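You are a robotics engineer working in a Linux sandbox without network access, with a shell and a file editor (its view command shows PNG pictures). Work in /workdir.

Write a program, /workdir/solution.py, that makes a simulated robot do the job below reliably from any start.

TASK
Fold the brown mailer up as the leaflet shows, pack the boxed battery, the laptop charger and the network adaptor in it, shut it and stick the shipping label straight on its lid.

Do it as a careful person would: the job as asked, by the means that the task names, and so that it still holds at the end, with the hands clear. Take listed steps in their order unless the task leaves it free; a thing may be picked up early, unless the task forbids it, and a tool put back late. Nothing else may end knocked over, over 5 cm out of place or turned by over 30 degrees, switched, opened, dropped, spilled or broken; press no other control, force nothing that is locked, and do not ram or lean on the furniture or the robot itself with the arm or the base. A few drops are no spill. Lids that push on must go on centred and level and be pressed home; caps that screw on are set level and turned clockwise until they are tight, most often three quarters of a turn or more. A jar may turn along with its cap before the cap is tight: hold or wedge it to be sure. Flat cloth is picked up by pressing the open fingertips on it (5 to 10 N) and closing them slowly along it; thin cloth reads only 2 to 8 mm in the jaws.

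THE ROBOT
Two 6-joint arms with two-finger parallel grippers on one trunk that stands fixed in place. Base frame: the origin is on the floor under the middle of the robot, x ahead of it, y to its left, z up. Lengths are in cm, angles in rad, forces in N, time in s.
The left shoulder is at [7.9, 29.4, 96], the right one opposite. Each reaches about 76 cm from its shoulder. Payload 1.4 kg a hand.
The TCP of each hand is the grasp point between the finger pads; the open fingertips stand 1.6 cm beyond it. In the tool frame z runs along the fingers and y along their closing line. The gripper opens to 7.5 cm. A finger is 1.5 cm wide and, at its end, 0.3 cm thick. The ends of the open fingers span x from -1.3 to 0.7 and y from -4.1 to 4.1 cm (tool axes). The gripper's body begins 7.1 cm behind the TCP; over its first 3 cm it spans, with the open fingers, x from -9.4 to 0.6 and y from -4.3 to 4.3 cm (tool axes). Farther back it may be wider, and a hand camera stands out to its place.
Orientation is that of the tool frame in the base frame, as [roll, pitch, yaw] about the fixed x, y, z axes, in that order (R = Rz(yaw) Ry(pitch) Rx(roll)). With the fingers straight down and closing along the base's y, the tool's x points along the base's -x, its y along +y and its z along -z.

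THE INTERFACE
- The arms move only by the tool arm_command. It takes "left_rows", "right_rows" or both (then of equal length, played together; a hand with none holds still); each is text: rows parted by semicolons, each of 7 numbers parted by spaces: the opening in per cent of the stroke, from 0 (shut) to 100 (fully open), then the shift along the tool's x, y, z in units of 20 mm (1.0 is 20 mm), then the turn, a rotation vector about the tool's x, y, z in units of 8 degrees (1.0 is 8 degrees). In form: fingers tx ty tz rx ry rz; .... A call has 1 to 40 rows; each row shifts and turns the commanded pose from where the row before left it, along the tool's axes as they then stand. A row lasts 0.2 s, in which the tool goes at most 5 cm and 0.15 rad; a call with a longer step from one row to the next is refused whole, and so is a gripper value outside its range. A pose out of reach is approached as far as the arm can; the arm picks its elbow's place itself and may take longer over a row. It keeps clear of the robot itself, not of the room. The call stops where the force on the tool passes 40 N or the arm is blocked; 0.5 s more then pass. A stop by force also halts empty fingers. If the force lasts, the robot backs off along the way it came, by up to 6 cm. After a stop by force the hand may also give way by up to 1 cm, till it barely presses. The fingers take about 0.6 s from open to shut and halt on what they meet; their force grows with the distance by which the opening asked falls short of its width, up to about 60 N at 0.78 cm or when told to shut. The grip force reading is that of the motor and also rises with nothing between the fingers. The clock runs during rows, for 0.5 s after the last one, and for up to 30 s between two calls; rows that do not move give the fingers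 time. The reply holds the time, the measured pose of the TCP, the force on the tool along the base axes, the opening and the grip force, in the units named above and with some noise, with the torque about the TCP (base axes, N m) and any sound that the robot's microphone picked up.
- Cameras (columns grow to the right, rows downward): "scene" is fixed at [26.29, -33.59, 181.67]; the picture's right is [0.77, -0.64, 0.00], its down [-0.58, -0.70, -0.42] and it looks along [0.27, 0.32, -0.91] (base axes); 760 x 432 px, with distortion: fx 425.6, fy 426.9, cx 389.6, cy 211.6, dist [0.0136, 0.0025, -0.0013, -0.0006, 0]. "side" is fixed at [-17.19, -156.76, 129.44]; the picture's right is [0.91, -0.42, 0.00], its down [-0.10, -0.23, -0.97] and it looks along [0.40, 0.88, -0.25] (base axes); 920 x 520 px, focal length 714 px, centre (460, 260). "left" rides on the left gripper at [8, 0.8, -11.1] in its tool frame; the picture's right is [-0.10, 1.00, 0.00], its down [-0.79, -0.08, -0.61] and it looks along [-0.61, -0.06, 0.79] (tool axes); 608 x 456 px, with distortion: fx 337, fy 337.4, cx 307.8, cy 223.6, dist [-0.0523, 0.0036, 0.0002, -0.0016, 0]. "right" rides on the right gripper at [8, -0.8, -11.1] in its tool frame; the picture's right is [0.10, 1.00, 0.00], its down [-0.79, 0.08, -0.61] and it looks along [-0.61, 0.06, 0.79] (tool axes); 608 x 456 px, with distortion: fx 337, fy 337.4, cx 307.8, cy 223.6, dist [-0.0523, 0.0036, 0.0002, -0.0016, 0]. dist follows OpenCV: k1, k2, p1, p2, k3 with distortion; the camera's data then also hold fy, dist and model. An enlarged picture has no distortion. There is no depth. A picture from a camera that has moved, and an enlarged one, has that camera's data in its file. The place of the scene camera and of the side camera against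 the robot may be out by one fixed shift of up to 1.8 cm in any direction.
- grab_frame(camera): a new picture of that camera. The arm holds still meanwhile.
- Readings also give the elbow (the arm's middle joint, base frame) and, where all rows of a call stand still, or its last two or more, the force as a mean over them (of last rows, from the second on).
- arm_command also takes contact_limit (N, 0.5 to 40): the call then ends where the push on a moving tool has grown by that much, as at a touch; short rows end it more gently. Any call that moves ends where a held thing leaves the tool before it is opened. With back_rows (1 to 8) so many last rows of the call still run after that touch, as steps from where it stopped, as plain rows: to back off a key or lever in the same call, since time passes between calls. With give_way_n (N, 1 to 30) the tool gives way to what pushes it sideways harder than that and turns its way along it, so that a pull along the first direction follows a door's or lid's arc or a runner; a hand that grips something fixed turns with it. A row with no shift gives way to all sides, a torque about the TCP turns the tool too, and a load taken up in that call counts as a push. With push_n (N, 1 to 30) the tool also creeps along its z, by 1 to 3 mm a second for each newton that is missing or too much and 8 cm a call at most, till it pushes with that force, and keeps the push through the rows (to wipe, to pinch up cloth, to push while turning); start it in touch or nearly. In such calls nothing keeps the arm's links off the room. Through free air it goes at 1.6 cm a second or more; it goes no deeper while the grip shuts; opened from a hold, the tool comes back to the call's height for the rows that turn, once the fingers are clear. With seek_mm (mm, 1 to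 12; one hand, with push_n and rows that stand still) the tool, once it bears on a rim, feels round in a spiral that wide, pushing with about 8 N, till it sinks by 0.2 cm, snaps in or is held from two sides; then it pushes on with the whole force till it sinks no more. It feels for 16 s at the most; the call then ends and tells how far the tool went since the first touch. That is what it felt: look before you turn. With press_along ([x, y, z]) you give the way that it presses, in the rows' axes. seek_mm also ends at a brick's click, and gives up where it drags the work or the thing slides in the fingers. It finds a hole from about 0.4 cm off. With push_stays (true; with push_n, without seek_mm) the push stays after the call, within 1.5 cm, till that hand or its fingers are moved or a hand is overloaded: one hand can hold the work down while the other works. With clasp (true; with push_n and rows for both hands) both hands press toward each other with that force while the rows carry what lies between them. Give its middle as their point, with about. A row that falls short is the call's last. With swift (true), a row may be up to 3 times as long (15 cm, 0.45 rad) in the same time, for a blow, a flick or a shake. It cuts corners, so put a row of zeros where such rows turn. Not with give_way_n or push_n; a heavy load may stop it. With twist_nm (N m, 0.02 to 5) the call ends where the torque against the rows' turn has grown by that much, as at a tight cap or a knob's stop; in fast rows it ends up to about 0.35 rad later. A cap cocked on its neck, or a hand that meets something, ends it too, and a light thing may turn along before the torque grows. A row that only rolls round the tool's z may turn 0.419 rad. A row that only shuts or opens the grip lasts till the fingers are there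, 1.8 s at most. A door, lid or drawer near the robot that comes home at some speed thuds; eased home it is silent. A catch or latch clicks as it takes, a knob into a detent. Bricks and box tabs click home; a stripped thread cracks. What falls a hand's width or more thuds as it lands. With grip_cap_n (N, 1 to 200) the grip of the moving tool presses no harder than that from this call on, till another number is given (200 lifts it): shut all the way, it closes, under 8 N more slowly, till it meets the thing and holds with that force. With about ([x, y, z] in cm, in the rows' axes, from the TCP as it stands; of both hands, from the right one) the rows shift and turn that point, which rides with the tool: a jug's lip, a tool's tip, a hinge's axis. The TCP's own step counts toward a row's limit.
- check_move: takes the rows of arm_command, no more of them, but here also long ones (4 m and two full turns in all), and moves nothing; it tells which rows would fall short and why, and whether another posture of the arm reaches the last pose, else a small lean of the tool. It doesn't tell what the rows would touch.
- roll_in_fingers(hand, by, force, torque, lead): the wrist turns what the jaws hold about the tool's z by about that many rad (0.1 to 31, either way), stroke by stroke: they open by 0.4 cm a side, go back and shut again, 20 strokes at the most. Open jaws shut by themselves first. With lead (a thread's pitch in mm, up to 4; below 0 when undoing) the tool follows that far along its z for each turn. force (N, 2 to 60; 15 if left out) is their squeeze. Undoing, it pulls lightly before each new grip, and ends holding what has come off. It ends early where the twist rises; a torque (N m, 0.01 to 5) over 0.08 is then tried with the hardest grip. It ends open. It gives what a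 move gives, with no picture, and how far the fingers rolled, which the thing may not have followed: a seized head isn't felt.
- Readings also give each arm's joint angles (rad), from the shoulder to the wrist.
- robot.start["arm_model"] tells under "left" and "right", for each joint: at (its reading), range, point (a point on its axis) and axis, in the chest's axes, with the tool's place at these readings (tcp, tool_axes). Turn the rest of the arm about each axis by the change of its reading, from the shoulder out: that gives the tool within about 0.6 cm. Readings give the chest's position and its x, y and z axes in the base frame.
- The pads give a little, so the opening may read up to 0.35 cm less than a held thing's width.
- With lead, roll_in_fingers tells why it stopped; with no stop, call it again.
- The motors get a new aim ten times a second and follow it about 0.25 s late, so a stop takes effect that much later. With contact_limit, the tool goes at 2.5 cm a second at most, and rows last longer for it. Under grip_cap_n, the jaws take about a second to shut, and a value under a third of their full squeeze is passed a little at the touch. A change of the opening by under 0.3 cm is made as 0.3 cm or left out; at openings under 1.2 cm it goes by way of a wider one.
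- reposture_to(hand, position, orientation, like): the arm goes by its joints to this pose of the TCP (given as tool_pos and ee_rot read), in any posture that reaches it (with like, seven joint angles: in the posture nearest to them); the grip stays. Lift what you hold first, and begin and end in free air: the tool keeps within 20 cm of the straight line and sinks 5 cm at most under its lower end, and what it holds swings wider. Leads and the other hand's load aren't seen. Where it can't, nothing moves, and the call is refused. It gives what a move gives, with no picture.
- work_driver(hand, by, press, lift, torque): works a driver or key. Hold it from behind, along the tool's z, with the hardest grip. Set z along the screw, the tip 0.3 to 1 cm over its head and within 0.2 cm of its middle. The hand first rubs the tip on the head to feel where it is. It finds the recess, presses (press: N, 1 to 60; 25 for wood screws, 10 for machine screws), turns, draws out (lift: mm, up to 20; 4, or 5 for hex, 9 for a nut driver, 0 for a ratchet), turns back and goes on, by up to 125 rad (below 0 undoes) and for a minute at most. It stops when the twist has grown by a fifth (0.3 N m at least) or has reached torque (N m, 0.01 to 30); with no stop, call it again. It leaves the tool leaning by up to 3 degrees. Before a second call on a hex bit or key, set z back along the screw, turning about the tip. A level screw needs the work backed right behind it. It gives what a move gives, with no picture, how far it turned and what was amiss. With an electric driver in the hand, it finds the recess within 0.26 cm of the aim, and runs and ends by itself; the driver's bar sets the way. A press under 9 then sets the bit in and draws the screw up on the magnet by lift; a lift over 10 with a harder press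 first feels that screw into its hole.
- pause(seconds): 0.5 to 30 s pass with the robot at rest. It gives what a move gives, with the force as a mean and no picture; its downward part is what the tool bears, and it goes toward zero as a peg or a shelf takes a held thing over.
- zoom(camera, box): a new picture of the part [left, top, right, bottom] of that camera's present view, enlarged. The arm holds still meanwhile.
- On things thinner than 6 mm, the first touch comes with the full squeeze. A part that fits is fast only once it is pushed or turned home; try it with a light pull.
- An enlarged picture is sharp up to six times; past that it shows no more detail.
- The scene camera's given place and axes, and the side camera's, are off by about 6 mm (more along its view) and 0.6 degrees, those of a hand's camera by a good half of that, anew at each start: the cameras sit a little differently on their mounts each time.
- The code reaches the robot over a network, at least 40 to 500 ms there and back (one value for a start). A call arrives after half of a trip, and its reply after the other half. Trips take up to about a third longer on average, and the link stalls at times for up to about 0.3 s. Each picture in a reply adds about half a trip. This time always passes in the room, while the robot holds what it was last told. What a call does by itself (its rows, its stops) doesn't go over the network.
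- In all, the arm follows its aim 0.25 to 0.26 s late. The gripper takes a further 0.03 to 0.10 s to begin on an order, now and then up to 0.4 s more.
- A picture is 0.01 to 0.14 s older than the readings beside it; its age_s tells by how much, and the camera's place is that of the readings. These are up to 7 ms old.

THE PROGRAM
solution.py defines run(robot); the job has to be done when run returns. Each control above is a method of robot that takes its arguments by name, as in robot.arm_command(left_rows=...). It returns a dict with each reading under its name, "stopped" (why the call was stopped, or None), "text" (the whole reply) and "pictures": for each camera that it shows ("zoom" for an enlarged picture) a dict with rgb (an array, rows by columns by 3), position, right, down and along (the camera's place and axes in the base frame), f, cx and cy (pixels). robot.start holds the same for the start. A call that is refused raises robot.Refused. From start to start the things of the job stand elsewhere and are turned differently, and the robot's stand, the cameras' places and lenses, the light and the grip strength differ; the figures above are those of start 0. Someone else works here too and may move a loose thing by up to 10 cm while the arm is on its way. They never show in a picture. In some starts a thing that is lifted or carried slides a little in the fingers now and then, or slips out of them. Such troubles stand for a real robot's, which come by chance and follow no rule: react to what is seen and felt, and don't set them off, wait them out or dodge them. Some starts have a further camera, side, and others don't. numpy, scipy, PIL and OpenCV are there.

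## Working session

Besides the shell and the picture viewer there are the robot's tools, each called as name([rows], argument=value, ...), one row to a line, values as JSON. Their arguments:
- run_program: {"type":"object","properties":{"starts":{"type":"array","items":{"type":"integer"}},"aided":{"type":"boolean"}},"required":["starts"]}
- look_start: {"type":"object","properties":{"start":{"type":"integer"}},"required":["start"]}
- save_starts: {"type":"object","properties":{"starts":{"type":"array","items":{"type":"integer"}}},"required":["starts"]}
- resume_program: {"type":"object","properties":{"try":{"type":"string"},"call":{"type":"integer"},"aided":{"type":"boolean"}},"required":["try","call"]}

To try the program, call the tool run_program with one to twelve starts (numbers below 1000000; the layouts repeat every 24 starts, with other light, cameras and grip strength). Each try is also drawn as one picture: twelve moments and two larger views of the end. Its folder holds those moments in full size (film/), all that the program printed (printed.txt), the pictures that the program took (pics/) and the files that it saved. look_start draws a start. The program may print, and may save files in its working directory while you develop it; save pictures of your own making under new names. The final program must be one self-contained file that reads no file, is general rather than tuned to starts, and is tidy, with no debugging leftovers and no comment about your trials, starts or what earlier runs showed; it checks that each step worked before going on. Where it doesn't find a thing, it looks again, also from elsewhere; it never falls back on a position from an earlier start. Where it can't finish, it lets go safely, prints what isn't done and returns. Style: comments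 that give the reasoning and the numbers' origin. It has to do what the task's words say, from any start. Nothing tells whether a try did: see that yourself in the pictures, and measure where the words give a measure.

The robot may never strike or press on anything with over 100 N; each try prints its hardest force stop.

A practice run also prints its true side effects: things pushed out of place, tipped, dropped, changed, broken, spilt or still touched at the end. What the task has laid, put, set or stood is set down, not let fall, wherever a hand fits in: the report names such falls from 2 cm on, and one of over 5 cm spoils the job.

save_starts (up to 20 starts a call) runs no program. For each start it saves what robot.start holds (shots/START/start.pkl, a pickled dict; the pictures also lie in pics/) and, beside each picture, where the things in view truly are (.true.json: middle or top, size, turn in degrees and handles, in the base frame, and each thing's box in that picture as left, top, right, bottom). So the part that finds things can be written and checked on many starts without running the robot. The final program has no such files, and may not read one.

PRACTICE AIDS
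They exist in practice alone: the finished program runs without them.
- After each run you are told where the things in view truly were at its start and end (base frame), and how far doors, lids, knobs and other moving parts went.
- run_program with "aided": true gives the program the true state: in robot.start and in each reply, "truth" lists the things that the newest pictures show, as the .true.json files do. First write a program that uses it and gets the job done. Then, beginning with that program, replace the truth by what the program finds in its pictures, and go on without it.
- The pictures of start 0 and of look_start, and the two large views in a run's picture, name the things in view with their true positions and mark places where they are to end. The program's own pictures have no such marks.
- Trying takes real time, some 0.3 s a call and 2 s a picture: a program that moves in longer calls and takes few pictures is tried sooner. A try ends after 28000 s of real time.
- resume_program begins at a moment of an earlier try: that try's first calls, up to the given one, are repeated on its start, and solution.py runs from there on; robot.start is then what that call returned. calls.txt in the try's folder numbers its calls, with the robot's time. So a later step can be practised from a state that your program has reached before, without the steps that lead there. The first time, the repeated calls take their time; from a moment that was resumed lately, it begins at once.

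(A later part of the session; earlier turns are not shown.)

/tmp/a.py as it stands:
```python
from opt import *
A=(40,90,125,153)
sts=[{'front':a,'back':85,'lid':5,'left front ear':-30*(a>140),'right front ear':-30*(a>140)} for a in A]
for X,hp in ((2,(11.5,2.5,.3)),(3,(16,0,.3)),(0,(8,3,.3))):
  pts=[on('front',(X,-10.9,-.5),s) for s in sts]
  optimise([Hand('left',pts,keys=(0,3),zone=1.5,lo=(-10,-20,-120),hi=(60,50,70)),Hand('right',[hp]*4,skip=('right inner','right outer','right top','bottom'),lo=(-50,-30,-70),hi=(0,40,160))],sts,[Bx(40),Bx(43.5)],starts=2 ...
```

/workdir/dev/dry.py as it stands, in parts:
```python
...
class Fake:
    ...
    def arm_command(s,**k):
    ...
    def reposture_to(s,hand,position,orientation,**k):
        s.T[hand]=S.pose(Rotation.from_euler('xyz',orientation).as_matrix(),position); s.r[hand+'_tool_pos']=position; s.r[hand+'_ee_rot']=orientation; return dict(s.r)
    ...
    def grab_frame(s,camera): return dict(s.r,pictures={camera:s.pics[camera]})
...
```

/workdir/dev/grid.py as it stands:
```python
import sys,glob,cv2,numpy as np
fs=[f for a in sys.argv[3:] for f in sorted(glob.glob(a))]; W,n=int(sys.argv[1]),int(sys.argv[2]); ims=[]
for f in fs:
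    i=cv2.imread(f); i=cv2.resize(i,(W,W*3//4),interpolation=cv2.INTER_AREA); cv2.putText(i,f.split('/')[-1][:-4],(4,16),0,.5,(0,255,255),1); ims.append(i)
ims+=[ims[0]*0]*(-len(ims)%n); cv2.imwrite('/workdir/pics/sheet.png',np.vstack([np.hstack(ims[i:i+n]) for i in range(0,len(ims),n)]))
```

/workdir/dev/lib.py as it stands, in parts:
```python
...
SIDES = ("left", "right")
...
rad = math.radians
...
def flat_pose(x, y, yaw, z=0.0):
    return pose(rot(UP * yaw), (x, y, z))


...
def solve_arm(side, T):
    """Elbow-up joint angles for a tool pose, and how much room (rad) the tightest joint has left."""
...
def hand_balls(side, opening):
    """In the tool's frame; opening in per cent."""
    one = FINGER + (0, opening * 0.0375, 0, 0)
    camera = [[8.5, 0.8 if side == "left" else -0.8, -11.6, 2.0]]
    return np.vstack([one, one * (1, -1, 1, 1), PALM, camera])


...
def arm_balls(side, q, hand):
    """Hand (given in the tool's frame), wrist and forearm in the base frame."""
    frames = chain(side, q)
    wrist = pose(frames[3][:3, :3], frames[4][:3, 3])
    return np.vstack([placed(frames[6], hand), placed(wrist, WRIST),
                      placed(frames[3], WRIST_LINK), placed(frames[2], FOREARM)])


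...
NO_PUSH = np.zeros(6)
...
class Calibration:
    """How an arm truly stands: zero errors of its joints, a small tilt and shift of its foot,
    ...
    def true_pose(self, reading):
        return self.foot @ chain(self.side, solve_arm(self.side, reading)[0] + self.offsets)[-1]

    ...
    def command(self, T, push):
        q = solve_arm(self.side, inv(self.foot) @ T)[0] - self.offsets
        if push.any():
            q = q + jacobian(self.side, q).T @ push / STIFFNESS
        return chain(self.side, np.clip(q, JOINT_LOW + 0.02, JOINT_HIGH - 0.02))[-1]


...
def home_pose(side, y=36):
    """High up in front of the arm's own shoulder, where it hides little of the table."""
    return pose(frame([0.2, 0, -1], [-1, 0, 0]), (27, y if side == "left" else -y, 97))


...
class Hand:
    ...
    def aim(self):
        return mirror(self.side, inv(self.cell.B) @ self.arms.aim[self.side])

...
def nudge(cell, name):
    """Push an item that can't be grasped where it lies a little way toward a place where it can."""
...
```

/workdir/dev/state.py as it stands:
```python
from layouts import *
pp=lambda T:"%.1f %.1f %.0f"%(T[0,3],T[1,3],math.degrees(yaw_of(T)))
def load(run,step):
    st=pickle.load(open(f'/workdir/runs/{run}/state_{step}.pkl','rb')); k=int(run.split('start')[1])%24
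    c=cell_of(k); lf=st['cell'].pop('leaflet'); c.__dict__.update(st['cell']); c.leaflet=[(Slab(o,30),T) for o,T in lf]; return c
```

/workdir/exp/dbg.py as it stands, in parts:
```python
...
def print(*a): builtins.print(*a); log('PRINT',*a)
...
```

View /workdir/pics/sheet.png

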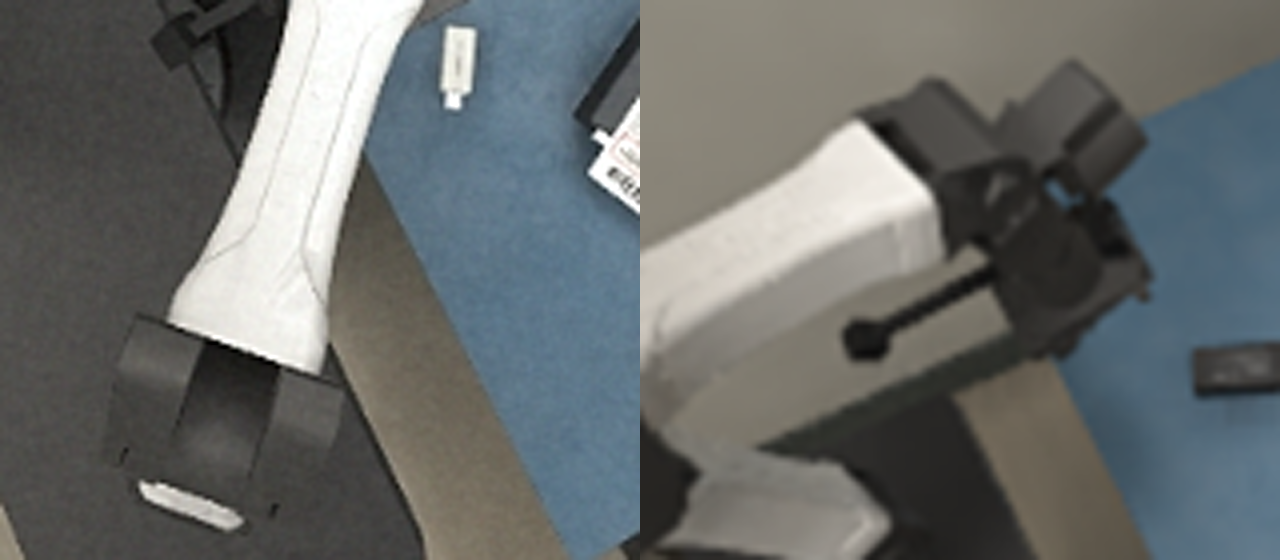

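```bash
cd /workdir; cat >> dev/state.py <<'EOF'
def load_cal(c,run,step):
    st=pickle.load(open(f'/workdir/runs/{run}/state_{step}.pkl','rb')); c.arms.cal={s:Calibration(s,x) for s,x in st['arms']['cal'].items()}
    for s in SIDES: c.arms.aim[s]=home_pose(s)
    c.arms.at=lambda s:c.arms.aim[s]
EOF
cat > /tmp/t.py <<'EOF'
from state import *
import lib
c=load('135_start17','ready'); load_cal(c,'135_start17','ready'); c.items={'battery':flat_pose(57,40.7,rad(101),74)}
print(c.arms.cal['left'].x.round(2))
class S(Exception): pass
def move(side,W,*a,**k):
    print(len(W))
    for T in W[::2]+W[-1:]:
        q,room=solve_arm(side,T); b=arm_balls(side,q,hand_balls(side,0)); C=c.arms.cal[side].command(T,NO_PUSH)
        print(T[:3,3].round(),q.round(2),round(room,2),(b[:,1]+b[:,3]).max().round(),solve_arm(side,C)[0].round(2), np.abs(c.arms.cal[side].true_pose(C)-T).max().round(2))
    raise S
c.arms.move=move
for B in (c.B,flat_pose(47.2,10,rad(-132),74)):
  for p in ((57,40.7,101),(56.9,40.7,100)):
    c.B=B; c.items={'battery':flat_pose(*p[:2],rad(p[2]),74)}
    try: nudge(c,'battery')
    except S: pass
  break
EOF
dev/py /tmp/t.py; sed -n '165,215p' src/10_geom.py
```

```text
[-0.02  0.01  0.   -0.11 -0.02 -0.02  0.   -0.01 -1.65 -0.22  0.33 -0.    0.   -0.    0.02  0.24  0.16]
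21
[29. 36. 97.] [ 0.26 -0.15  1.98  1.11  0.05  0.25] 0.43 42.0 [ 0.27 -0.08  1.93  1.2   0.07  0.26] 0.0
[33. 37. 97.] [ 0.26 -0.01  1.85  1.07  0.04  0.22] 0.46 42.0 [0.27 0.06 1.79 1.17 0.07 0.23] 0.0
[38. 38. 97.] [0.25 0.14 1.72 1.04 0.04 0.19] 0.5 43.0 [0.26 0.2  1.65 1.15 0.06 0.21] 0.0
[42. 39. 96.] [0.24 0.28 1.59 1.   0.03 0.16] 0.54 44.0 [0.26 0.35 1.51 1.12 0.06 0.18] 0.0
[46. 40. 94.] [0.24 0.42 1.45 0.96 0.03 0.14] 0.57 45.0 [0.25 0.49 1.36 1.1  0.05 0.15] 0.0
[50. 40. 92.] [0.23 0.57 1.32 0.93 0.02 0.11] 0.61 45.0 [0.25 0.64 1.22 1.07 0.05 0.13] 0.0
[53. 41. 90.] [0.22 0.71 1.19 0.89 0.02 0.08] 0.64 46.0 [0.24 0.79 1.06 1.05 0.04 0.1 ] 0.0
[56. 41. 87.] [0.22 0.85 1.06 0.86 0.01 0.05] 0.68 46.0 [0.23 0.95 0.9  1.03 0.04 0.07] 0.0
[59. 41. 84.] [0.21 1.   0.93 0.82 0.01 0.03] 0.6 47.0 [0.23 1.11 0.72 1.02 0.03 0.04] 0.0
[62. 42. 80.] [ 0.21  1.14  0.8   0.78  0.   -0.  ] 0.37 47.0 [0.22 1.3  0.49 1.04 0.03 0.02] 0.0
[62. 42. 80.] [ 0.21  1.14  0.8   0.78  0.   -0.  ] 0.37 47.0 [0.22 1.3  0.49 1.04 0.03 0.02] 0.0
[62. 42. 80.] [ 0.21  1.14  0.8   0.78  0.   -0.  ] 0.37 47.0 [0.22 1.3  0.49 1.04 0.03 0.02] 0.0
21
[29. 36. 97.] [ 0.26 -0.15  1.98  1.11  0.05  0.25] 0.43 42.0 [ 0.27 -0.08  1.93  1.2   0.07  0.26] 0.0
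[33. 37. 97.] [ 0.26 -0.01  1.85  1.07  0.04  0.22] 0.46 42.0 [0.27 0.06 1.79 1.17 0.07 0.23] 0.0
[38. 38. 97.] [0.25 0.14 1.72 1.04 0.04 0.19] 0.5 43.0 [0.26 0.2  1.65 1.15 0.06 0.21] 0.0
[42. 39. 96.] [0.24 0.28 1.58 1.   0.03 0.16] 0.53 44.0 [0.26 0.35 1.51 1.12 0.06 0.18] 0.0
[46. 40. 94.] [0.24 0.42 1.45 0.97 0.03 0.14] 0.57 45.0 [0.25 0.49 1.36 1.1  0.05 0.15] 0.0
[50. 40. 92.] [0.23 0.57 1.32 0.93 0.02 0.11] 0.6 45.0 [0.25 0.64 1.21 1.08 0.05 0.13] 0.0
[53. 41. 90.] [0.22 0.71 1.19 0.9  0.02 0.08] 0.64 46.0 [0.24 0.79 1.06 1.05 0.04 0.1 ] 0.0
[56. 41. 87.] [0.22 0.85 1.06 0.86 0.01 0.05] 0.68 46.0 [0.23 0.95 0.9  1.04 0.04 0.07] 0.0
[59. 41. 84.] [0.21 1.   0.93 0.83 0.01 0.03] 0.59 47.0 [0.23 1.11 0.72 1.03 0.03 0.04] 0.0
[61. 41. 80.] [ 0.21  1.14  0.8   0.79  0.   -0.  ] 0.36 47.0 [0.22 1.3  0.49 1.05 0.03 0.02] 0.0
[61. 41. 80.] [ 0.21  1.14  0.8   0.79  0.   -0.  ] 0.36 47.0 [0.22 1.3  0.49 1.05 0.03 0.02] 0.0
[61. 41. 80.] [ 0.21  1.14  0.8   0.79  0.   -0.  ] 0.36 47.0 [0.22 1.3  0.49 1.05 0.03 0.02] 0.0
# Arm kinematics: robot.start["arm_model"] turned back to zero readings. The
# left arm's joints 1, 5 and 6 count the other way round; here both arms use
# the right arm's signs, and joint 5 is counted from its middle.
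# ---------------------------------------------------------------------------
SHOULDER = {"left": np.array([6.0, 30.0, 96.0]), "right": np.array([6.0, -30.0, 96.0])}
LINKS = np.array([[0, 0, 0], [2.0, 0, 0], [0, 0, 26.4], [-6.0, 0, 24.5], [0, 0, 7.4], [0, 0, 0]])
JOINT_AXES = np.array([[0, 0, 1], [0, 1, 0], [0, 1, 0], [0, 1, 0], [1, 0, 0], [0, 0, 1]], float)
WRIST_TO_TCP = np.array([4.4, 0.0, 16.63])
JOINT_LOW = np.array([-2.58, -1.536, 0.035, -1.536, -1.536, -2.059])
JOINT_HIGH = np.array([2.58, 2.059, 3.054, 1.536, 1.536, 2.059])


def joints_of(reply, side):
    q = reply[side + "_joint angles"]
    s = 1 if side == "right" else -1
    return np.array([s * q[0], q[1], q[3], q[4], s * (q[5] - math.pi / 2), s * q[6]])


def chain(side, q):
    """The frames of the six links and, last, of the tool."""
    T, frames = pose(p=SHOULDER[side]), []
    for link, axis, angle in zip(LINKS, JOINT_AXES, q):
        T = T @ pose(rot(axis * angle), link)
        frames.append(T)
    return frames + [T @ pose(p=WRIST_TO_TCP)]


def solve_arm(side, T):
    """Elbow-up joint angles for a tool pose, and how much room (rad) the tightest joint has left."""
    w = T[:3, 3] - T[:3, :3] @ WRIST_TO_TCP - SHOULDER[side]
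    q1 = math.atan2(w[1], w[0])
    c, s = math.cos(q1), math.sin(q1)
    M = np.array([[c, s, 0], [-s, c, 0], [0, 0, 1]]) @ T[:3, :3]
    q5 = -math.asin(min(1.0, max(-1.0, M[1, 2])))
    pitch = math.atan2(M[0, 2], M[2, 2]) % (2 * math.pi)
    q6 = math.atan2(M[1, 0], M[1, 1])
    r = math.hypot(w[0], w[1]) - LINKS[1, 0] - LINKS[4, 2] * math.sin(pitch)
    h = w[2] - LINKS[4, 2] * math.cos(pitch)
    upper, fore = LINKS[2, 2], math.hypot(LINKS[3, 0], LINKS[3, 2])
    bend = (r * r + h * h - upper ** 2 - fore ** 2) / (2 * upper * fore)
    elbow = math.acos(min(1.0, max(-1.0, bend)))
    q2 = math.atan2(r, h) - math.atan2(fore * math.sin(elbow), upper + fore * math.cos(elbow))
    q3 = elbow - math.atan2(LINKS[3, 0], LINKS[3, 2])
    q = np.array([q1, q2, q3, pitch - q2 - q3, q5, q6])
    # A nearly straight elbow counts as a limit too: there the arm has no reach to spare.
    return q, min((q - JOINT_LOW).min(), (JOINT_HIGH - q).min(), (0.97 - bend) * 3)
```

```bash
cd /workdir; cat > solution.py <<'EOF'
def run(robot):
    print(robot.start["text"][:1500])
    robot.grab_frame(camera="scene"); robot.grab_frame(camera="left")
EOF
```

```text
(no output)
```

resume_program(try="135_start17", call=108, aided=true)

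```text
start 17: the program ran to its end; ended at 190 s after 2 calls; force stops 0; side effects: none; picture: runs/136_start17/film.png
truly, at the start (base frame, cm): brown mailer middle [46.3, 11.0, 74.1], turned -131.0 degrees; boxed battery middle [56.3, 42.3, 74.8], turned -80.0 degrees; brown mailer inside top [46.6, 10.7, 74.3], turned -131.0 degrees; laptop charger middle [40.1, 38.3, 75.1], turned 157.0 degrees; network adaptor middle [35.0, -16.1, 74.8], turned -124.0 degrees; shipping label middle [44.6, -29.2, 81.5], turned -65.0 degrees; brown mailer right inner wall middle [32.0, -5.5, 74.1], turned to 0.0 degrees (shut 90.0, open 0.0); brown mailer right wall top middle [34.5, -2.6, 74.1], turned to 0.0 degrees (shut 90.0, open 0.0); brown mailer right outer wall middle [37.1, 0.4, 74.1], turned to -0.0 degrees (shut 90.0, open 0.0); brown mailer right front ear middle [32.0, 7.3, 74.1], turned to -0.0 degrees (shut 90.0, open 0.0); brown mailer right back ear middle [44.7, -3.7, 74.1], turned to 0.0 degrees (shut 90.0, open 0.0); brown mailer right lid wing middle [51.2, -9.0, 74.1], turned to 0.0 degrees (shut 90.0, open 0.0); brown mailer front wall middle [39.9, 16.6, 74.1], turned to -0.0 degrees (shut 90.0, open 0.0); brown mailer back wall middle [52.8, 5.4, 74.1], turned to -0.0 degrees (shut 90.0, open 0.0); label feeder middle [48.6, -27.3, 77.7], turned -65.0 degrees; brown mailer lid middle [59.1, -0.2, 74.1], turned to -0.0 degrees (shut 90.0, open 0.0)
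truly, at the end (base frame, cm): brown mailer middle [46.3, 11.0, 74.1], turned -131.0 degrees; boxed battery middle [56.3, 42.3, 74.8], turned -80.0 degrees; brown mailer inside top [46.6, 10.7, 74.3], turned -131.0 degrees; laptop charger middle [39.1, 46.7, 75.1], turned -135.0 degrees; network adaptor middle [32.9, -32.9, 74.8], turned -89.0 degrees; shipping label middle [44.6, -29.2, 81.5], turned -65.0 degrees; leaflet middle [78.9, 41.5, 87.3], turned -83.0 degrees; brown mailer left inner wall middle [60.7, 27.5, 74.1], turned to 0.0 degrees (shut 90.0, open 0.0); brown mailer left wall top middle [58.2, 24.5, 74.1], turned to 0.0 degrees (shut 90.0, open 0.0); brown mailer left front ear middle [48.0, 25.7, 74.1], turned to -0.0 degrees (shut 90.0, open 0.0); brown mailer left outer wall middle [55.5, 21.5, 74.1], turned to -0.0 degrees (shut 90.0, open 0.0); label feeder middle [48.6, -27.3, 77.7], turned -65.0 degrees; brown mailer left back ear middle [60.6, 14.6, 74.1], turned to 0.0 degrees (shut 90.0, open 0.0); brown mailer left lid wing middle [66.8, 8.9, 74.1], turned to 0.0 degrees (shut 90.0, open 0.0); brown mailer front wall middle [39.9, 16.6, 74.1], turned to -0.0 degrees (shut 90.0, open 0.0); brown mailer right inner wall middle [32.0, -5.5, 74.1], turned to 0.0 degrees (shut 90.0, open 0.0)
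truly, parts that move: brown mailer right inner wall turns from 90 (shut) to 0 (open) degrees: 0 at the start, 0 to 0 on the way, 0 at the end; brown mailer right wall top turns from 90 (shut) to 0 (open) degrees: 0 at the start, 0 to 0 on the way, 0 at the end; brown mailer right outer wall turns from 90 (shut) to 0 (open) degrees: -0 at the start, -0 to -0 on the way, -0 at the end; brown mailer right front ear turns from 90 (shut) to 0 (open) degrees: -0 at the start, -0 to -0 on the way, -0 at the end; brown mailer right back ear turns from 90 (shut) to 0 (open) degrees: 0 at the start, 0 to 0 on the way, 0 at the end; brown mailer right lid wing turns from 90 (shut) to 0 (open) degrees: 0 at the start, 0 to 0 on the way, 0 at the end; brown mailer front wall turns from 90 (shut) to 0 (open) degrees: -0 at the start, -0 to -0 on the way, -0 at the end; brown mailer back wall turns from 90 (shut) to 0 (open) degrees: -0 at the start, -0 to -0 on the way, -0 at the end
clock: 189.3
left_tool_pos: [58.86, 41.81, 76.94]
left_ee_rot: [-3.116, 0.227, -2.941]
left_contact_force: [7.1, 2.0, -1.4]
left_mean force: [1.37, 0.66, -0.61]
left_ft_torque: [-0.09, 0.15, -0.04]
left_gripper_width: 0.0
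left_grip_force: 0.1
left_joint angles: [-0.227, 1.361, 0.0, 0.454, 1.098, 1.538, -0.026]
left_elbow: [33.11, 36.28, 101.5]
right_tool_pos: [26.94, -35.62, 96.91]
right_ee_rot: [-3.115, 0.238, -3.107]
right_contact_force: [0.3, 0.4, -1.0]
right_mean force: [0.13, 0.01, -0.52]
right_ft_torque: [-0.03, -0.03, 0.01]
right_gripper_width: 5.04
right_grip_force: 0.0
right_joint angles: [-0.237, -0.271, 0.0, 2.087, 1.089, 1.532, -0.265]
right_elbow: [1.1, -28.8, 121.4]
left joints allow a turn about the tool's z of: [2.094, -2.094]
chest position: [-0.02, 0.02, 96.01]
chest axes: [[1.0, 0.0, 0.0], [0.0, 1.0, 0.0], [0.0, 0.0, 1.0]]
```

```bash
cd /workdir; cat > solution.py <<'EOF'
def run(robot):
    r = robot.start
    for like in (True, False):
        extra = dict(like=r["left_joint angles"]) if like else {}
        r = robot.reposture_to(hand="left", position=r["left_tool_pos"], orientation=r["left_ee_rot"], **extra)
        print(like, r["left_tool_pos"], r["left_joint angles"], r["stopped"], r["text"][:200].split("clock")[0])
EOF
```

```text
(no output)
```

resume_program(try="135_start17", call=108)

```text
start 17: the program ran to its end; ended at 191 s after 2 calls; force stops 0; side effects: sp battery is still touched; picture: runs/137_start17/film.png
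truly, at the start (base frame, cm): brown mailer middle [46.3, 11.0, 74.1], turned -131.0 degrees; boxed battery middle [56.3, 42.3, 74.8], turned -80.0 degrees; brown mailer inside top [46.6, 10.7, 74.3], turned -131.0 degrees; laptop charger middle [40.1, 38.3, 75.1], turned 157.0 degrees; network adaptor middle [35.0, -16.1, 74.8], turned -124.0 degrees; shipping label middle [44.6, -29.2, 81.5], turned -65.0 degrees; brown mailer right inner wall middle [32.0, -5.5, 74.1], turned to 0.0 degrees (shut 90.0, open 0.0); brown mailer right wall top middle [34.5, -2.6, 74.1], turned to 0.0 degrees (shut 90.0, open 0.0); brown mailer right outer wall middle [37.1, 0.4, 74.1], turned to -0.0 degrees (shut 90.0, open 0.0); brown mailer right front ear middle [32.0, 7.3, 74.1], turned to -0.0 degrees (shut 90.0, open 0.0); brown mailer right back ear middle [44.7, -3.7, 74.1], turned to 0.0 degrees (shut 90.0, open 0.0); brown mailer right lid wing middle [51.2, -9.0, 74.1], turned to 0.0 degrees (shut 90.0, open 0.0); brown mailer front wall middle [39.9, 16.6, 74.1], turned to -0.0 degrees (shut 90.0, open 0.0); brown mailer back wall middle [52.8, 5.4, 74.1], turned to -0.0 degrees (shut 90.0, open 0.0); label feeder middle [48.6, -27.3, 77.7], turned -65.0 degrees; brown mailer lid middle [59.1, -0.2, 74.1], turned to -0.0 degrees (shut 90.0, open 0.0)
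truly, at the end (base frame, cm): brown mailer middle [46.3, 11.0, 74.1], turned -131.0 degrees; boxed battery middle [56.3, 42.3, 74.8], turned -80.0 degrees; brown mailer inside top [46.6, 10.7, 74.3], turned -131.0 degrees; laptop charger middle [39.1, 46.7, 75.1], turned -135.0 degrees; network adaptor middle [32.9, -32.9, 74.8], turned -89.0 degrees; shipping label middle [44.6, -29.2, 81.5], turned -65.0 degrees; leaflet middle [78.9, 41.5, 87.3], turned -83.0 degrees; brown mailer left inner wall middle [60.7, 27.5, 74.1], turned to 0.0 degrees (shut 90.0, open 0.0); brown mailer left wall top middle [58.2, 24.5, 74.1], turned to 0.0 degrees (shut 90.0, open 0.0); brown mailer left front ear middle [48.0, 25.7, 74.1], turned to -0.0 degrees (shut 90.0, open 0.0); brown mailer left outer wall middle [55.5, 21.5, 74.1], turned to -0.0 degrees (shut 90.0, open 0.0); brown mailer left back ear middle [60.6, 14.6, 74.1], turned to 0.0 degrees (shut 90.0, open 0.0); label feeder middle [48.6, -27.3, 77.7], turned -65.0 degrees; brown mailer front wall middle [39.9, 16.6, 74.1], turned to -0.0 degrees (shut 90.0, open 0.0); brown mailer left lid wing middle [66.8, 8.9, 74.1], turned to 0.0 degrees (shut 90.0, open 0.0); brown mailer right inner wall middle [32.0, -5.5, 74.1], turned to 0.0 degrees (shut 90.0, open 0.0)
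truly, parts that move: brown mailer right inner wall turns from 90 (shut) to 0 (open) degrees: 0 at the start, 0 to 0 on the way, 0 at the end; brown mailer right wall top turns from 90 (shut) to 0 (open) degrees: 0 at the start, 0 to 0 on the way, 0 at the end; brown mailer right outer wall turns from 90 (shut) to 0 (open) degrees: -0 at the start, -0 to -0 on the way, -0 at the end; brown mailer right front ear turns from 90 (shut) to 0 (open) degrees: -0 at the start, -0 to -0 on the way, -0 at the end; brown mailer right back ear turns from 90 (shut) to 0 (open) degrees: 0 at the start, 0 to 0 on the way, 0 at the end; brown mailer right lid wing turns from 90 (shut) to 0 (open) degrees: 0 at the start, 0 to 0 on the way, 0 at the end; brown mailer front wall turns from 90 (shut) to 0 (open) degrees: -0 at the start, -0 to -0 on the way, -0 at the end; brown mailer back wall turns from 90 (shut) to 0 (open) degrees: -0 at the start, -0 to -0 on the way, -0 at the end
True [58.25, 41.65, 76.59] [-0.229, 1.379, 0.0, 0.435, 1.131, 1.538, -0.026] None 
False [57.72, 41.54, 75.82] [-0.229, 1.405, 0.0, 0.412, 1.155, 1.538, -0.026] None
```

```bash
cd /workdir; cat > solution.py <<'EOF'
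def run(robot):
    r = robot.start
    print([l for l in r["text"].split("\n") if not l.startswith(("right_", "chest"))])
    r = robot.reposture_to(hand="left", position=r["left_tool_pos"], orientation=r["left_ee_rot"])
    print(r["left_tool_pos"], r["left_joint angles"])
    for i in range(3):
        r = robot.arm_command(left_rows=";".join(["0 1 0 -0.3 0 0 0"] * 3))
        print(r["left_tool_pos"], r["left_joint angles"], r["stopped"])
EOF
```

```text
(no output)
```

resume_program(try="135_start17", call=110)

```text
start 17: the program ran to its end; ended at 197 s after 4 calls; force stops 0; side effects: none; picture: runs/138_start17/film.png
truly, at the start (base frame, cm): brown mailer middle [46.3, 11.0, 74.1], turned -131.0 degrees; boxed battery middle [56.3, 42.3, 74.8], turned -80.0 degrees; brown mailer inside top [46.6, 10.7, 74.3], turned -131.0 degrees; laptop charger middle [40.1, 38.3, 75.1], turned 157.0 degrees; network adaptor middle [35.0, -16.1, 74.8], turned -124.0 degrees; shipping label middle [44.6, -29.2, 81.5], turned -65.0 degrees; brown mailer right inner wall middle [32.0, -5.5, 74.1], turned to 0.0 degrees (shut 90.0, open 0.0); brown mailer right wall top middle [34.5, -2.6, 74.1], turned to 0.0 degrees (shut 90.0, open 0.0); brown mailer right outer wall middle [37.1, 0.4, 74.1], turned to -0.0 degrees (shut 90.0, open 0.0); brown mailer right front ear middle [32.0, 7.3, 74.1], turned to -0.0 degrees (shut 90.0, open 0.0); brown mailer right back ear middle [44.7, -3.7, 74.1], turned to 0.0 degrees (shut 90.0, open 0.0); brown mailer right lid wing middle [51.2, -9.0, 74.1], turned to 0.0 degrees (shut 90.0, open 0.0); brown mailer front wall middle [39.9, 16.6, 74.1], turned to -0.0 degrees (shut 90.0, open 0.0);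 brown mailer back wall middle [52.8, 5.4, 74.1], turned to -0.0 degrees (shut 90.0, open 0.0); label feeder middle [48.6, -27.3, 77.7], turned -65.0 degrees; brown mailer lid middle [59.1, -0.2, 74.1], turned to -0.0 degrees (shut 90.0, open 0.0)
truly, at the end (base frame, cm): brown mailer middle [46.3, 11.0, 74.1], turned -131.0 degrees; boxed battery middle [56.3, 42.3, 74.8], turned -80.0 degrees; brown mailer inside top [46.6, 10.7, 74.3], turned -131.0 degrees; laptop charger middle [39.1, 46.7, 75.1], turned -135.0 degrees; network adaptor middle [32.9, -32.9, 74.8], turned -89.0 degrees; shipping label middle [44.6, -29.2, 81.5], turned -65.0 degrees; brown mailer left front ear middle [48.0, 25.7, 74.1], turned to -0.0 degrees (shut 90.0, open 0.0); brown mailer front wall middle [39.9, 16.6, 74.1], turned to -0.0 degrees (shut 90.0, open 0.0); brown mailer left outer wall middle [55.5, 21.5, 74.1], turned to -0.0 degrees (shut 90.0, open 0.0); brown mailer left wall top middle [58.2, 24.5, 74.1], turned to 0.0 degrees (shut 90.0, open 0.0); brown mailer left inner wall middle [60.7, 27.5, 74.1], turned to 0.0 degrees (shut 90.0, open 0.0); brown mailer right front ear middle [32.0, 7.3, 74.1], turned to -0.0 degrees (shut 90.0, open 0.0); label feeder middle [48.6, -27.3, 77.7], turned -65.0 degrees; brown mailer left back ear middle [60.6, 14.6, 74.1], turned to 0.0 degrees (shut 90.0, open 0.0); brown mailer right outer wall middle [37.1, 0.4, 74.1], turned to -0.0 degrees (shut 90.0, open 0.0); brown mailer back wall middle [52.8, 5.4, 74.1], turned to -0.0 degrees (shut 90.0, open 0.0)
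truly, parts that move: brown mailer right inner wall turns from 90 (shut) to 0 (open) degrees: 0 at the start, 0 to 0 on the way, 0 at the end; brown mailer right wall top turns from 90 (shut) to 0 (open) degrees: 0 at the start, 0 to 0 on the way, 0 at the end; brown mailer right outer wall turns from 90 (shut) to 0 (open) degrees: -0 at the start, -0 to -0 on the way, -0 at the end; brown mailer right front ear turns from 90 (shut) to 0 (open) degrees: -0 at the start, -0 to -0 on the way, -0 at the end; brown mailer right back ear turns from 90 (shut) to 0 (open) degrees: 0 at the start, 0 to 0 on the way, 0 at the end; brown mailer right lid wing turns from 90 (shut) to 0 (open) degrees: 0 at the start, 0 to 0 on the way, 0 at the end; brown mailer front wall turns from 90 (shut) to 0 (open) degrees: -0 at the start, -0 to -0 on the way, -0 at the end; brown mailer back wall turns from 90 (shut) to 0 (open) degrees: -0 at the start, -0 to -0 on the way, -0 at the end
['clock: 191.7', 'left_tool_pos: [56.44, 41.32, 74.8]', 'left_ee_rot: [-3.112, 0.11, -2.937]', 'left_contact_force: [-1.1, -0.2, -0.2]', 'left_ft_torque: [-0.02, 0.07, 0.01]', 'left_gripper_width: 0.0', 'left_grip_force: 0.2', 'left_joint angles: [-0.229, 1.459, 0.0, 0.342, 1.23, 1.538, -0.026]', 'left_elbow: [33.5, 36.39, 98.91]', "left joints allow a turn about the tool's z of: [2.094, -2.094]", 'stops so far: 1', 'stopped in row 2 (left hand): the arm was blocked; the commanded pose is now the measured one']
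[56.74, 41.45, 75.24] [-0.23, 1.464, 0.0, 0.312, 1.241, 1.536, -0.024]
[50.84, 40.18, 76.17] [-0.234, 0.984, 0.0, 1.236, 0.789, 1.538, -0.026] None
[44.89, 38.9, 77.88] [-0.234, 0.705, 0.0, 1.684, 0.586, 1.543, -0.028] stopped in row 3 (left hand): the arm was blocked; the commanded pose is now the measured one
[41.9, 38.36, 79.33] [-0.239, 0.489, 0.0, 1.995, 0.367, 1.541, -0.031] stopped in row 3 (left hand): the arm was blocked (hand on something outside); the commanded pose is now the measured one
```

```bash
cd /workdir; ls runs/138_start17 runs/138_start17/film runs/136_start17/pics; python3 dev/grid.py 700 2 runs/136_start17/pics/*scene.png runs/136_start17/pics/*left.png $(ls runs/138_start17/film/*.png | tail -1) shots/17/pics/000_left.png
```

```text
runs/136_start17/pics:
133_scene.json
133_scene.png
134_left.json
134_left.png

runs/138_start17:
calls.txt
film
film.png
printed.txt
solution.py

runs/138_start17/film:
00_183s.png
01_183s.png
02_183s.png
03_194s.png
04_194s.png
05_194s.png
06_194s.png
07_194s.png
08_194s.png
09_197s.png
10_197s.png
11_197s.png
```

View /workdir/pics/sheet.png

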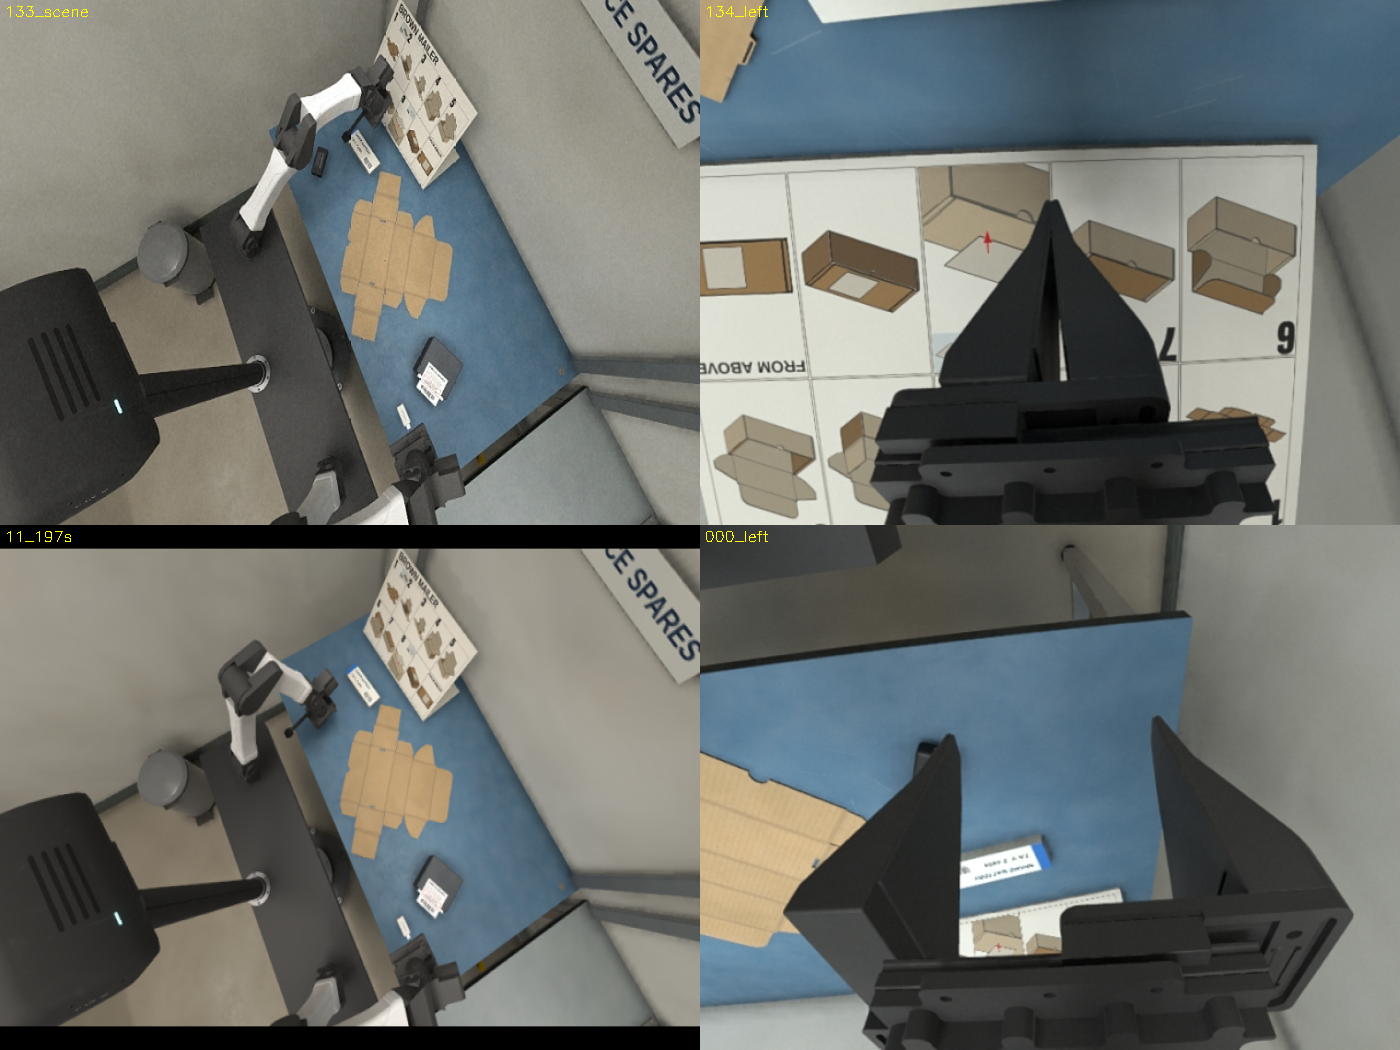

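```bash
cd /workdir; cat > solution.py <<'EOF'
def run(robot):
    r = robot.start
    def show(tag): print(tag, r["clock"], r["left_tool_pos"], r["left_ee_rot"][1], [r["left_joint angles"][k] for k in (1, 3, 4)], r["left_contact_force"], r["left_ft_torque"][1], (r["stopped"] or "")[:70], "short" in r["text"])
    r = robot.reposture_to(hand="left", position=r["left_tool_pos"], orientation=r["left_ee_rot"]); show("anchor")
    for row in ("0 1 0 -1 0 0 0", "0 1 0 -1 0 0 0", "0 1 0 -1 0 0 0", "0 0 0 0 0 0 0", "0 1 0 0 0 0 0", "0 -1 0 0 0 0 0", "0 -1 0 0.5 0 0 0"):
        r = robot.arm_command(left_rows=";".join([row] * 3)); show(row)
        if row[2] == "0": robot.grab_frame(camera="scene"); robot.grab_frame(camera="left")
EOF
```

```text
(no output)
```

resume_program(try="135_start17", call=110)

```text
start 17: the program ran to its end; ended at 202 s after 10 calls; force stops 0; side effects: none; picture: runs/139_start17/film.png
truly, at the start (base frame, cm): brown mailer middle [46.3, 11.0, 74.1], turned -131.0 degrees; boxed battery middle [56.3, 42.3, 74.8], turned -80.0 degrees; brown mailer inside top [46.6, 10.7, 74.3], turned -131.0 degrees; laptop charger middle [40.1, 38.3, 75.1], turned 157.0 degrees; network adaptor middle [35.0, -16.1, 74.8], turned -124.0 degrees; shipping label middle [44.6, -29.2, 81.5], turned -65.0 degrees; brown mailer right inner wall middle [32.0, -5.5, 74.1], turned to 0.0 degrees (shut 90.0, open 0.0); brown mailer right wall top middle [34.5, -2.6, 74.1], turned to 0.0 degrees (shut 90.0, open 0.0); brown mailer right outer wall middle [37.1, 0.4, 74.1], turned to -0.0 degrees (shut 90.0, open 0.0); brown mailer right front ear middle [32.0, 7.3, 74.1], turned to -0.0 degrees (shut 90.0, open 0.0); brown mailer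 right back ear middle [44.7, -3.7, 74.1], turned to 0.0 degrees (shut 90.0, open 0.0); brown mailer right lid wing middle [51.2, -9.0, 74.1], turned to 0.0 degrees (shut 90.0, open 0.0); brown mailer front wall middle [39.9, 16.6, 74.1], turned to -0.0 degrees (shut 90.0, open 0.0); brown mailer back wall middle [52.8, 5.4, 74.1], turned to -0.0 degrees (shut 90.0, open 0.0); label feeder middle [48.6, -27.3, 77.7], turned -65.0 degrees; brown mailer lid middle [59.1, -0.2, 74.1], turned to -0.0 degrees (shut 90.0, open 0.0)
truly, at the end (base frame, cm): brown mailer middle [46.3, 11.0, 74.1], turned -131.0 degrees; boxed battery middle [56.3, 42.3, 74.8], turned -80.0 degrees; brown mailer inside top [46.6, 10.7, 74.3], turned -131.0 degrees; laptop charger middle [39.1, 46.7, 75.1], turned -135.0 degrees; network adaptor middle [32.9, -32.9, 74.8], turned -89.0 degrees; shipping label middle [44.6, -29.2, 81.5], turned -65.0 degrees; brown mailer left front ear middle [48.0, 25.7, 74.1], turned to -0.0 degrees (shut 90.0, open 0.0); brown mailer left wall top middle [58.2, 24.5, 74.1], turned to 0.0 degrees (shut 90.0, open 0.0); brown mailer left inner wall middle [60.7, 27.5, 74.1], turned to 0.0 degrees (shut 90.0, open 0.0); brown mailer left outer wall middle [55.5, 21.5, 74.1], turned to -0.0 degrees (shut 90.0, open 0.0); brown mailer front wall middle [39.9, 16.6, 74.1], turned to -0.0 degrees (shut 90.0, open 0.0); label feeder middle [48.6, -27.3, 77.7], turned -65.0 degrees; brown mailer left back ear middle [60.6, 14.6, 74.1], turned to 0.0 degrees (shut 90.0, open 0.0); leaflet middle [78.9, 41.5, 87.3], turned -83.0 degrees; brown mailer right inner wall middle [32.0, -5.5, 74.1], turned to 0.0 degrees (shut 90.0, open 0.0); brown mailer right front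 ear middle [32.0, 7.3, 74.1], turned to -0.0 degrees (shut 90.0, open 0.0)
truly, parts that move: brown mailer right inner wall turns from 90 (shut) to 0 (open) degrees: 0 at the start, 0 to 0 on the way, 0 at the end; brown mailer right wall top turns from 90 (shut) to 0 (open) degrees: 0 at the start, 0 to 0 on the way, 0 at the end; brown mailer right outer wall turns from 90 (shut) to 0 (open) degrees: -0 at the start, -0 to -0 on the way, -0 at the end; brown mailer right front ear turns from 90 (shut) to 0 (open) degrees: -0 at the start, -0 to -0 on the way, -0 at the end; brown mailer right back ear turns from 90 (shut) to 0 (open) degrees: 0 at the start, 0 to 0 on the way, 0 at the end; brown mailer right lid wing turns from 90 (shut) to 0 (open) degrees: 0 at the start, 0 to 0 on the way, 0 at the end; brown mailer front wall turns from 90 (shut) to 0 (open) degrees: -0 at the start, -0 to -0 on the way, -0 at the end; brown mailer back wall turns from 90 (shut) to 0 (open) degrees: -0 at the start, -0 to -0 on the way, -0 at the end
anchor 192.4 [56.74, 41.45, 75.24] 0.122 [1.464, 0.312, 1.241] [-5.3, -2.1, 2.8] -0.14  False
0 1 0 -1 0 0 0 193.6 [50.29, 40.25, 80.29] 0.133 [0.899, 1.225, 0.887] [1.3, -0.1, -0.9] -0.16  False
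0 1 0 -1 0 0 0 195.3 [43.62, 39.02, 86.03] 0.168 [0.525, 1.623, 0.826] [-9.4, -2.2, 0.0] -0.1 stopped in row 3 (left hand): the arm was blocked; the commanded pose  False
0 1 0 -1 0 0 0 197.0 [37.1, 37.88, 90.19] 0.16 [0.244, 1.848, 0.89] [-6.5, -2.2, -3.6] -0.12 stopped in row 3 (left hand): the arm was blocked; the commanded pose  False
0 0 0 0 0 0 0 198.2 [36.94, 37.84, 90.29] 0.153 [0.244, 1.845, 0.901] [-6.1, -1.1, -3.3] -0.12  False
0 1 0 0 0 0 0 199.6 [31.7, 36.73, 89.88] 0.155 [0.051, 2.087, 0.852] [5.3, 0.3, 1.6] 0.09  False
0 -1 0 0 0 0 0 200.8 [37.16, 38.04, 90.8] 0.155 [0.246, 1.822, 0.92] [-9.0, -0.8, -2.5] -0.15  False
0 -1 0 0.5 0 0 0 202.0 [43.27, 39.27, 88.85] 0.15 [0.501, 1.546, 0.946] [-9.2, -1.2, -1.8] 0.07  False
```

```bash
cd /workdir; python3 build.py exp/dbg.py exp/trk.py exp/a.py; ls runs/135_start17/pics/*.png | tail -22 | xargs -n1 basename | tr '\n' ' '; cat dev/util.py | head -30; python3 dev/grid.py 380 5 $(ls runs/135_start17/pics/*.png | tail -19)
```

```text
220_zoom.png 224_zoom.png 236_zoom.png 246_zoom.png 249_scene.png 250_zoom.png 251_zoom.png 254_scene.png 255_zoom.png 256_zoom.png 259_scene.png 260_zoom.png 261_zoom.png 264_left.png 268_right.png 273_left.png 277_right.png 282_left.png 286_right.png 290_scene.png 291_zoom.png 292_zoom.png import math
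import json, cv2, numpy as np, glob
np.set_printoptions(precision=2,suppress=True,linewidth=200)
def loadpic(path):
    path=path.replace('.png','').replace('.json','')
    p={k:(np.array(v) if isinstance(v,list) else v) for k,v in json.load(open(path+'.json')).items()}
    p['rgb']=cv2.imread(path+'.png')[:,:,::-1].copy()
    return p
def rundir(n): return glob.glob(f'/workdir/runs/{int(n):03d}_*')[0]
```

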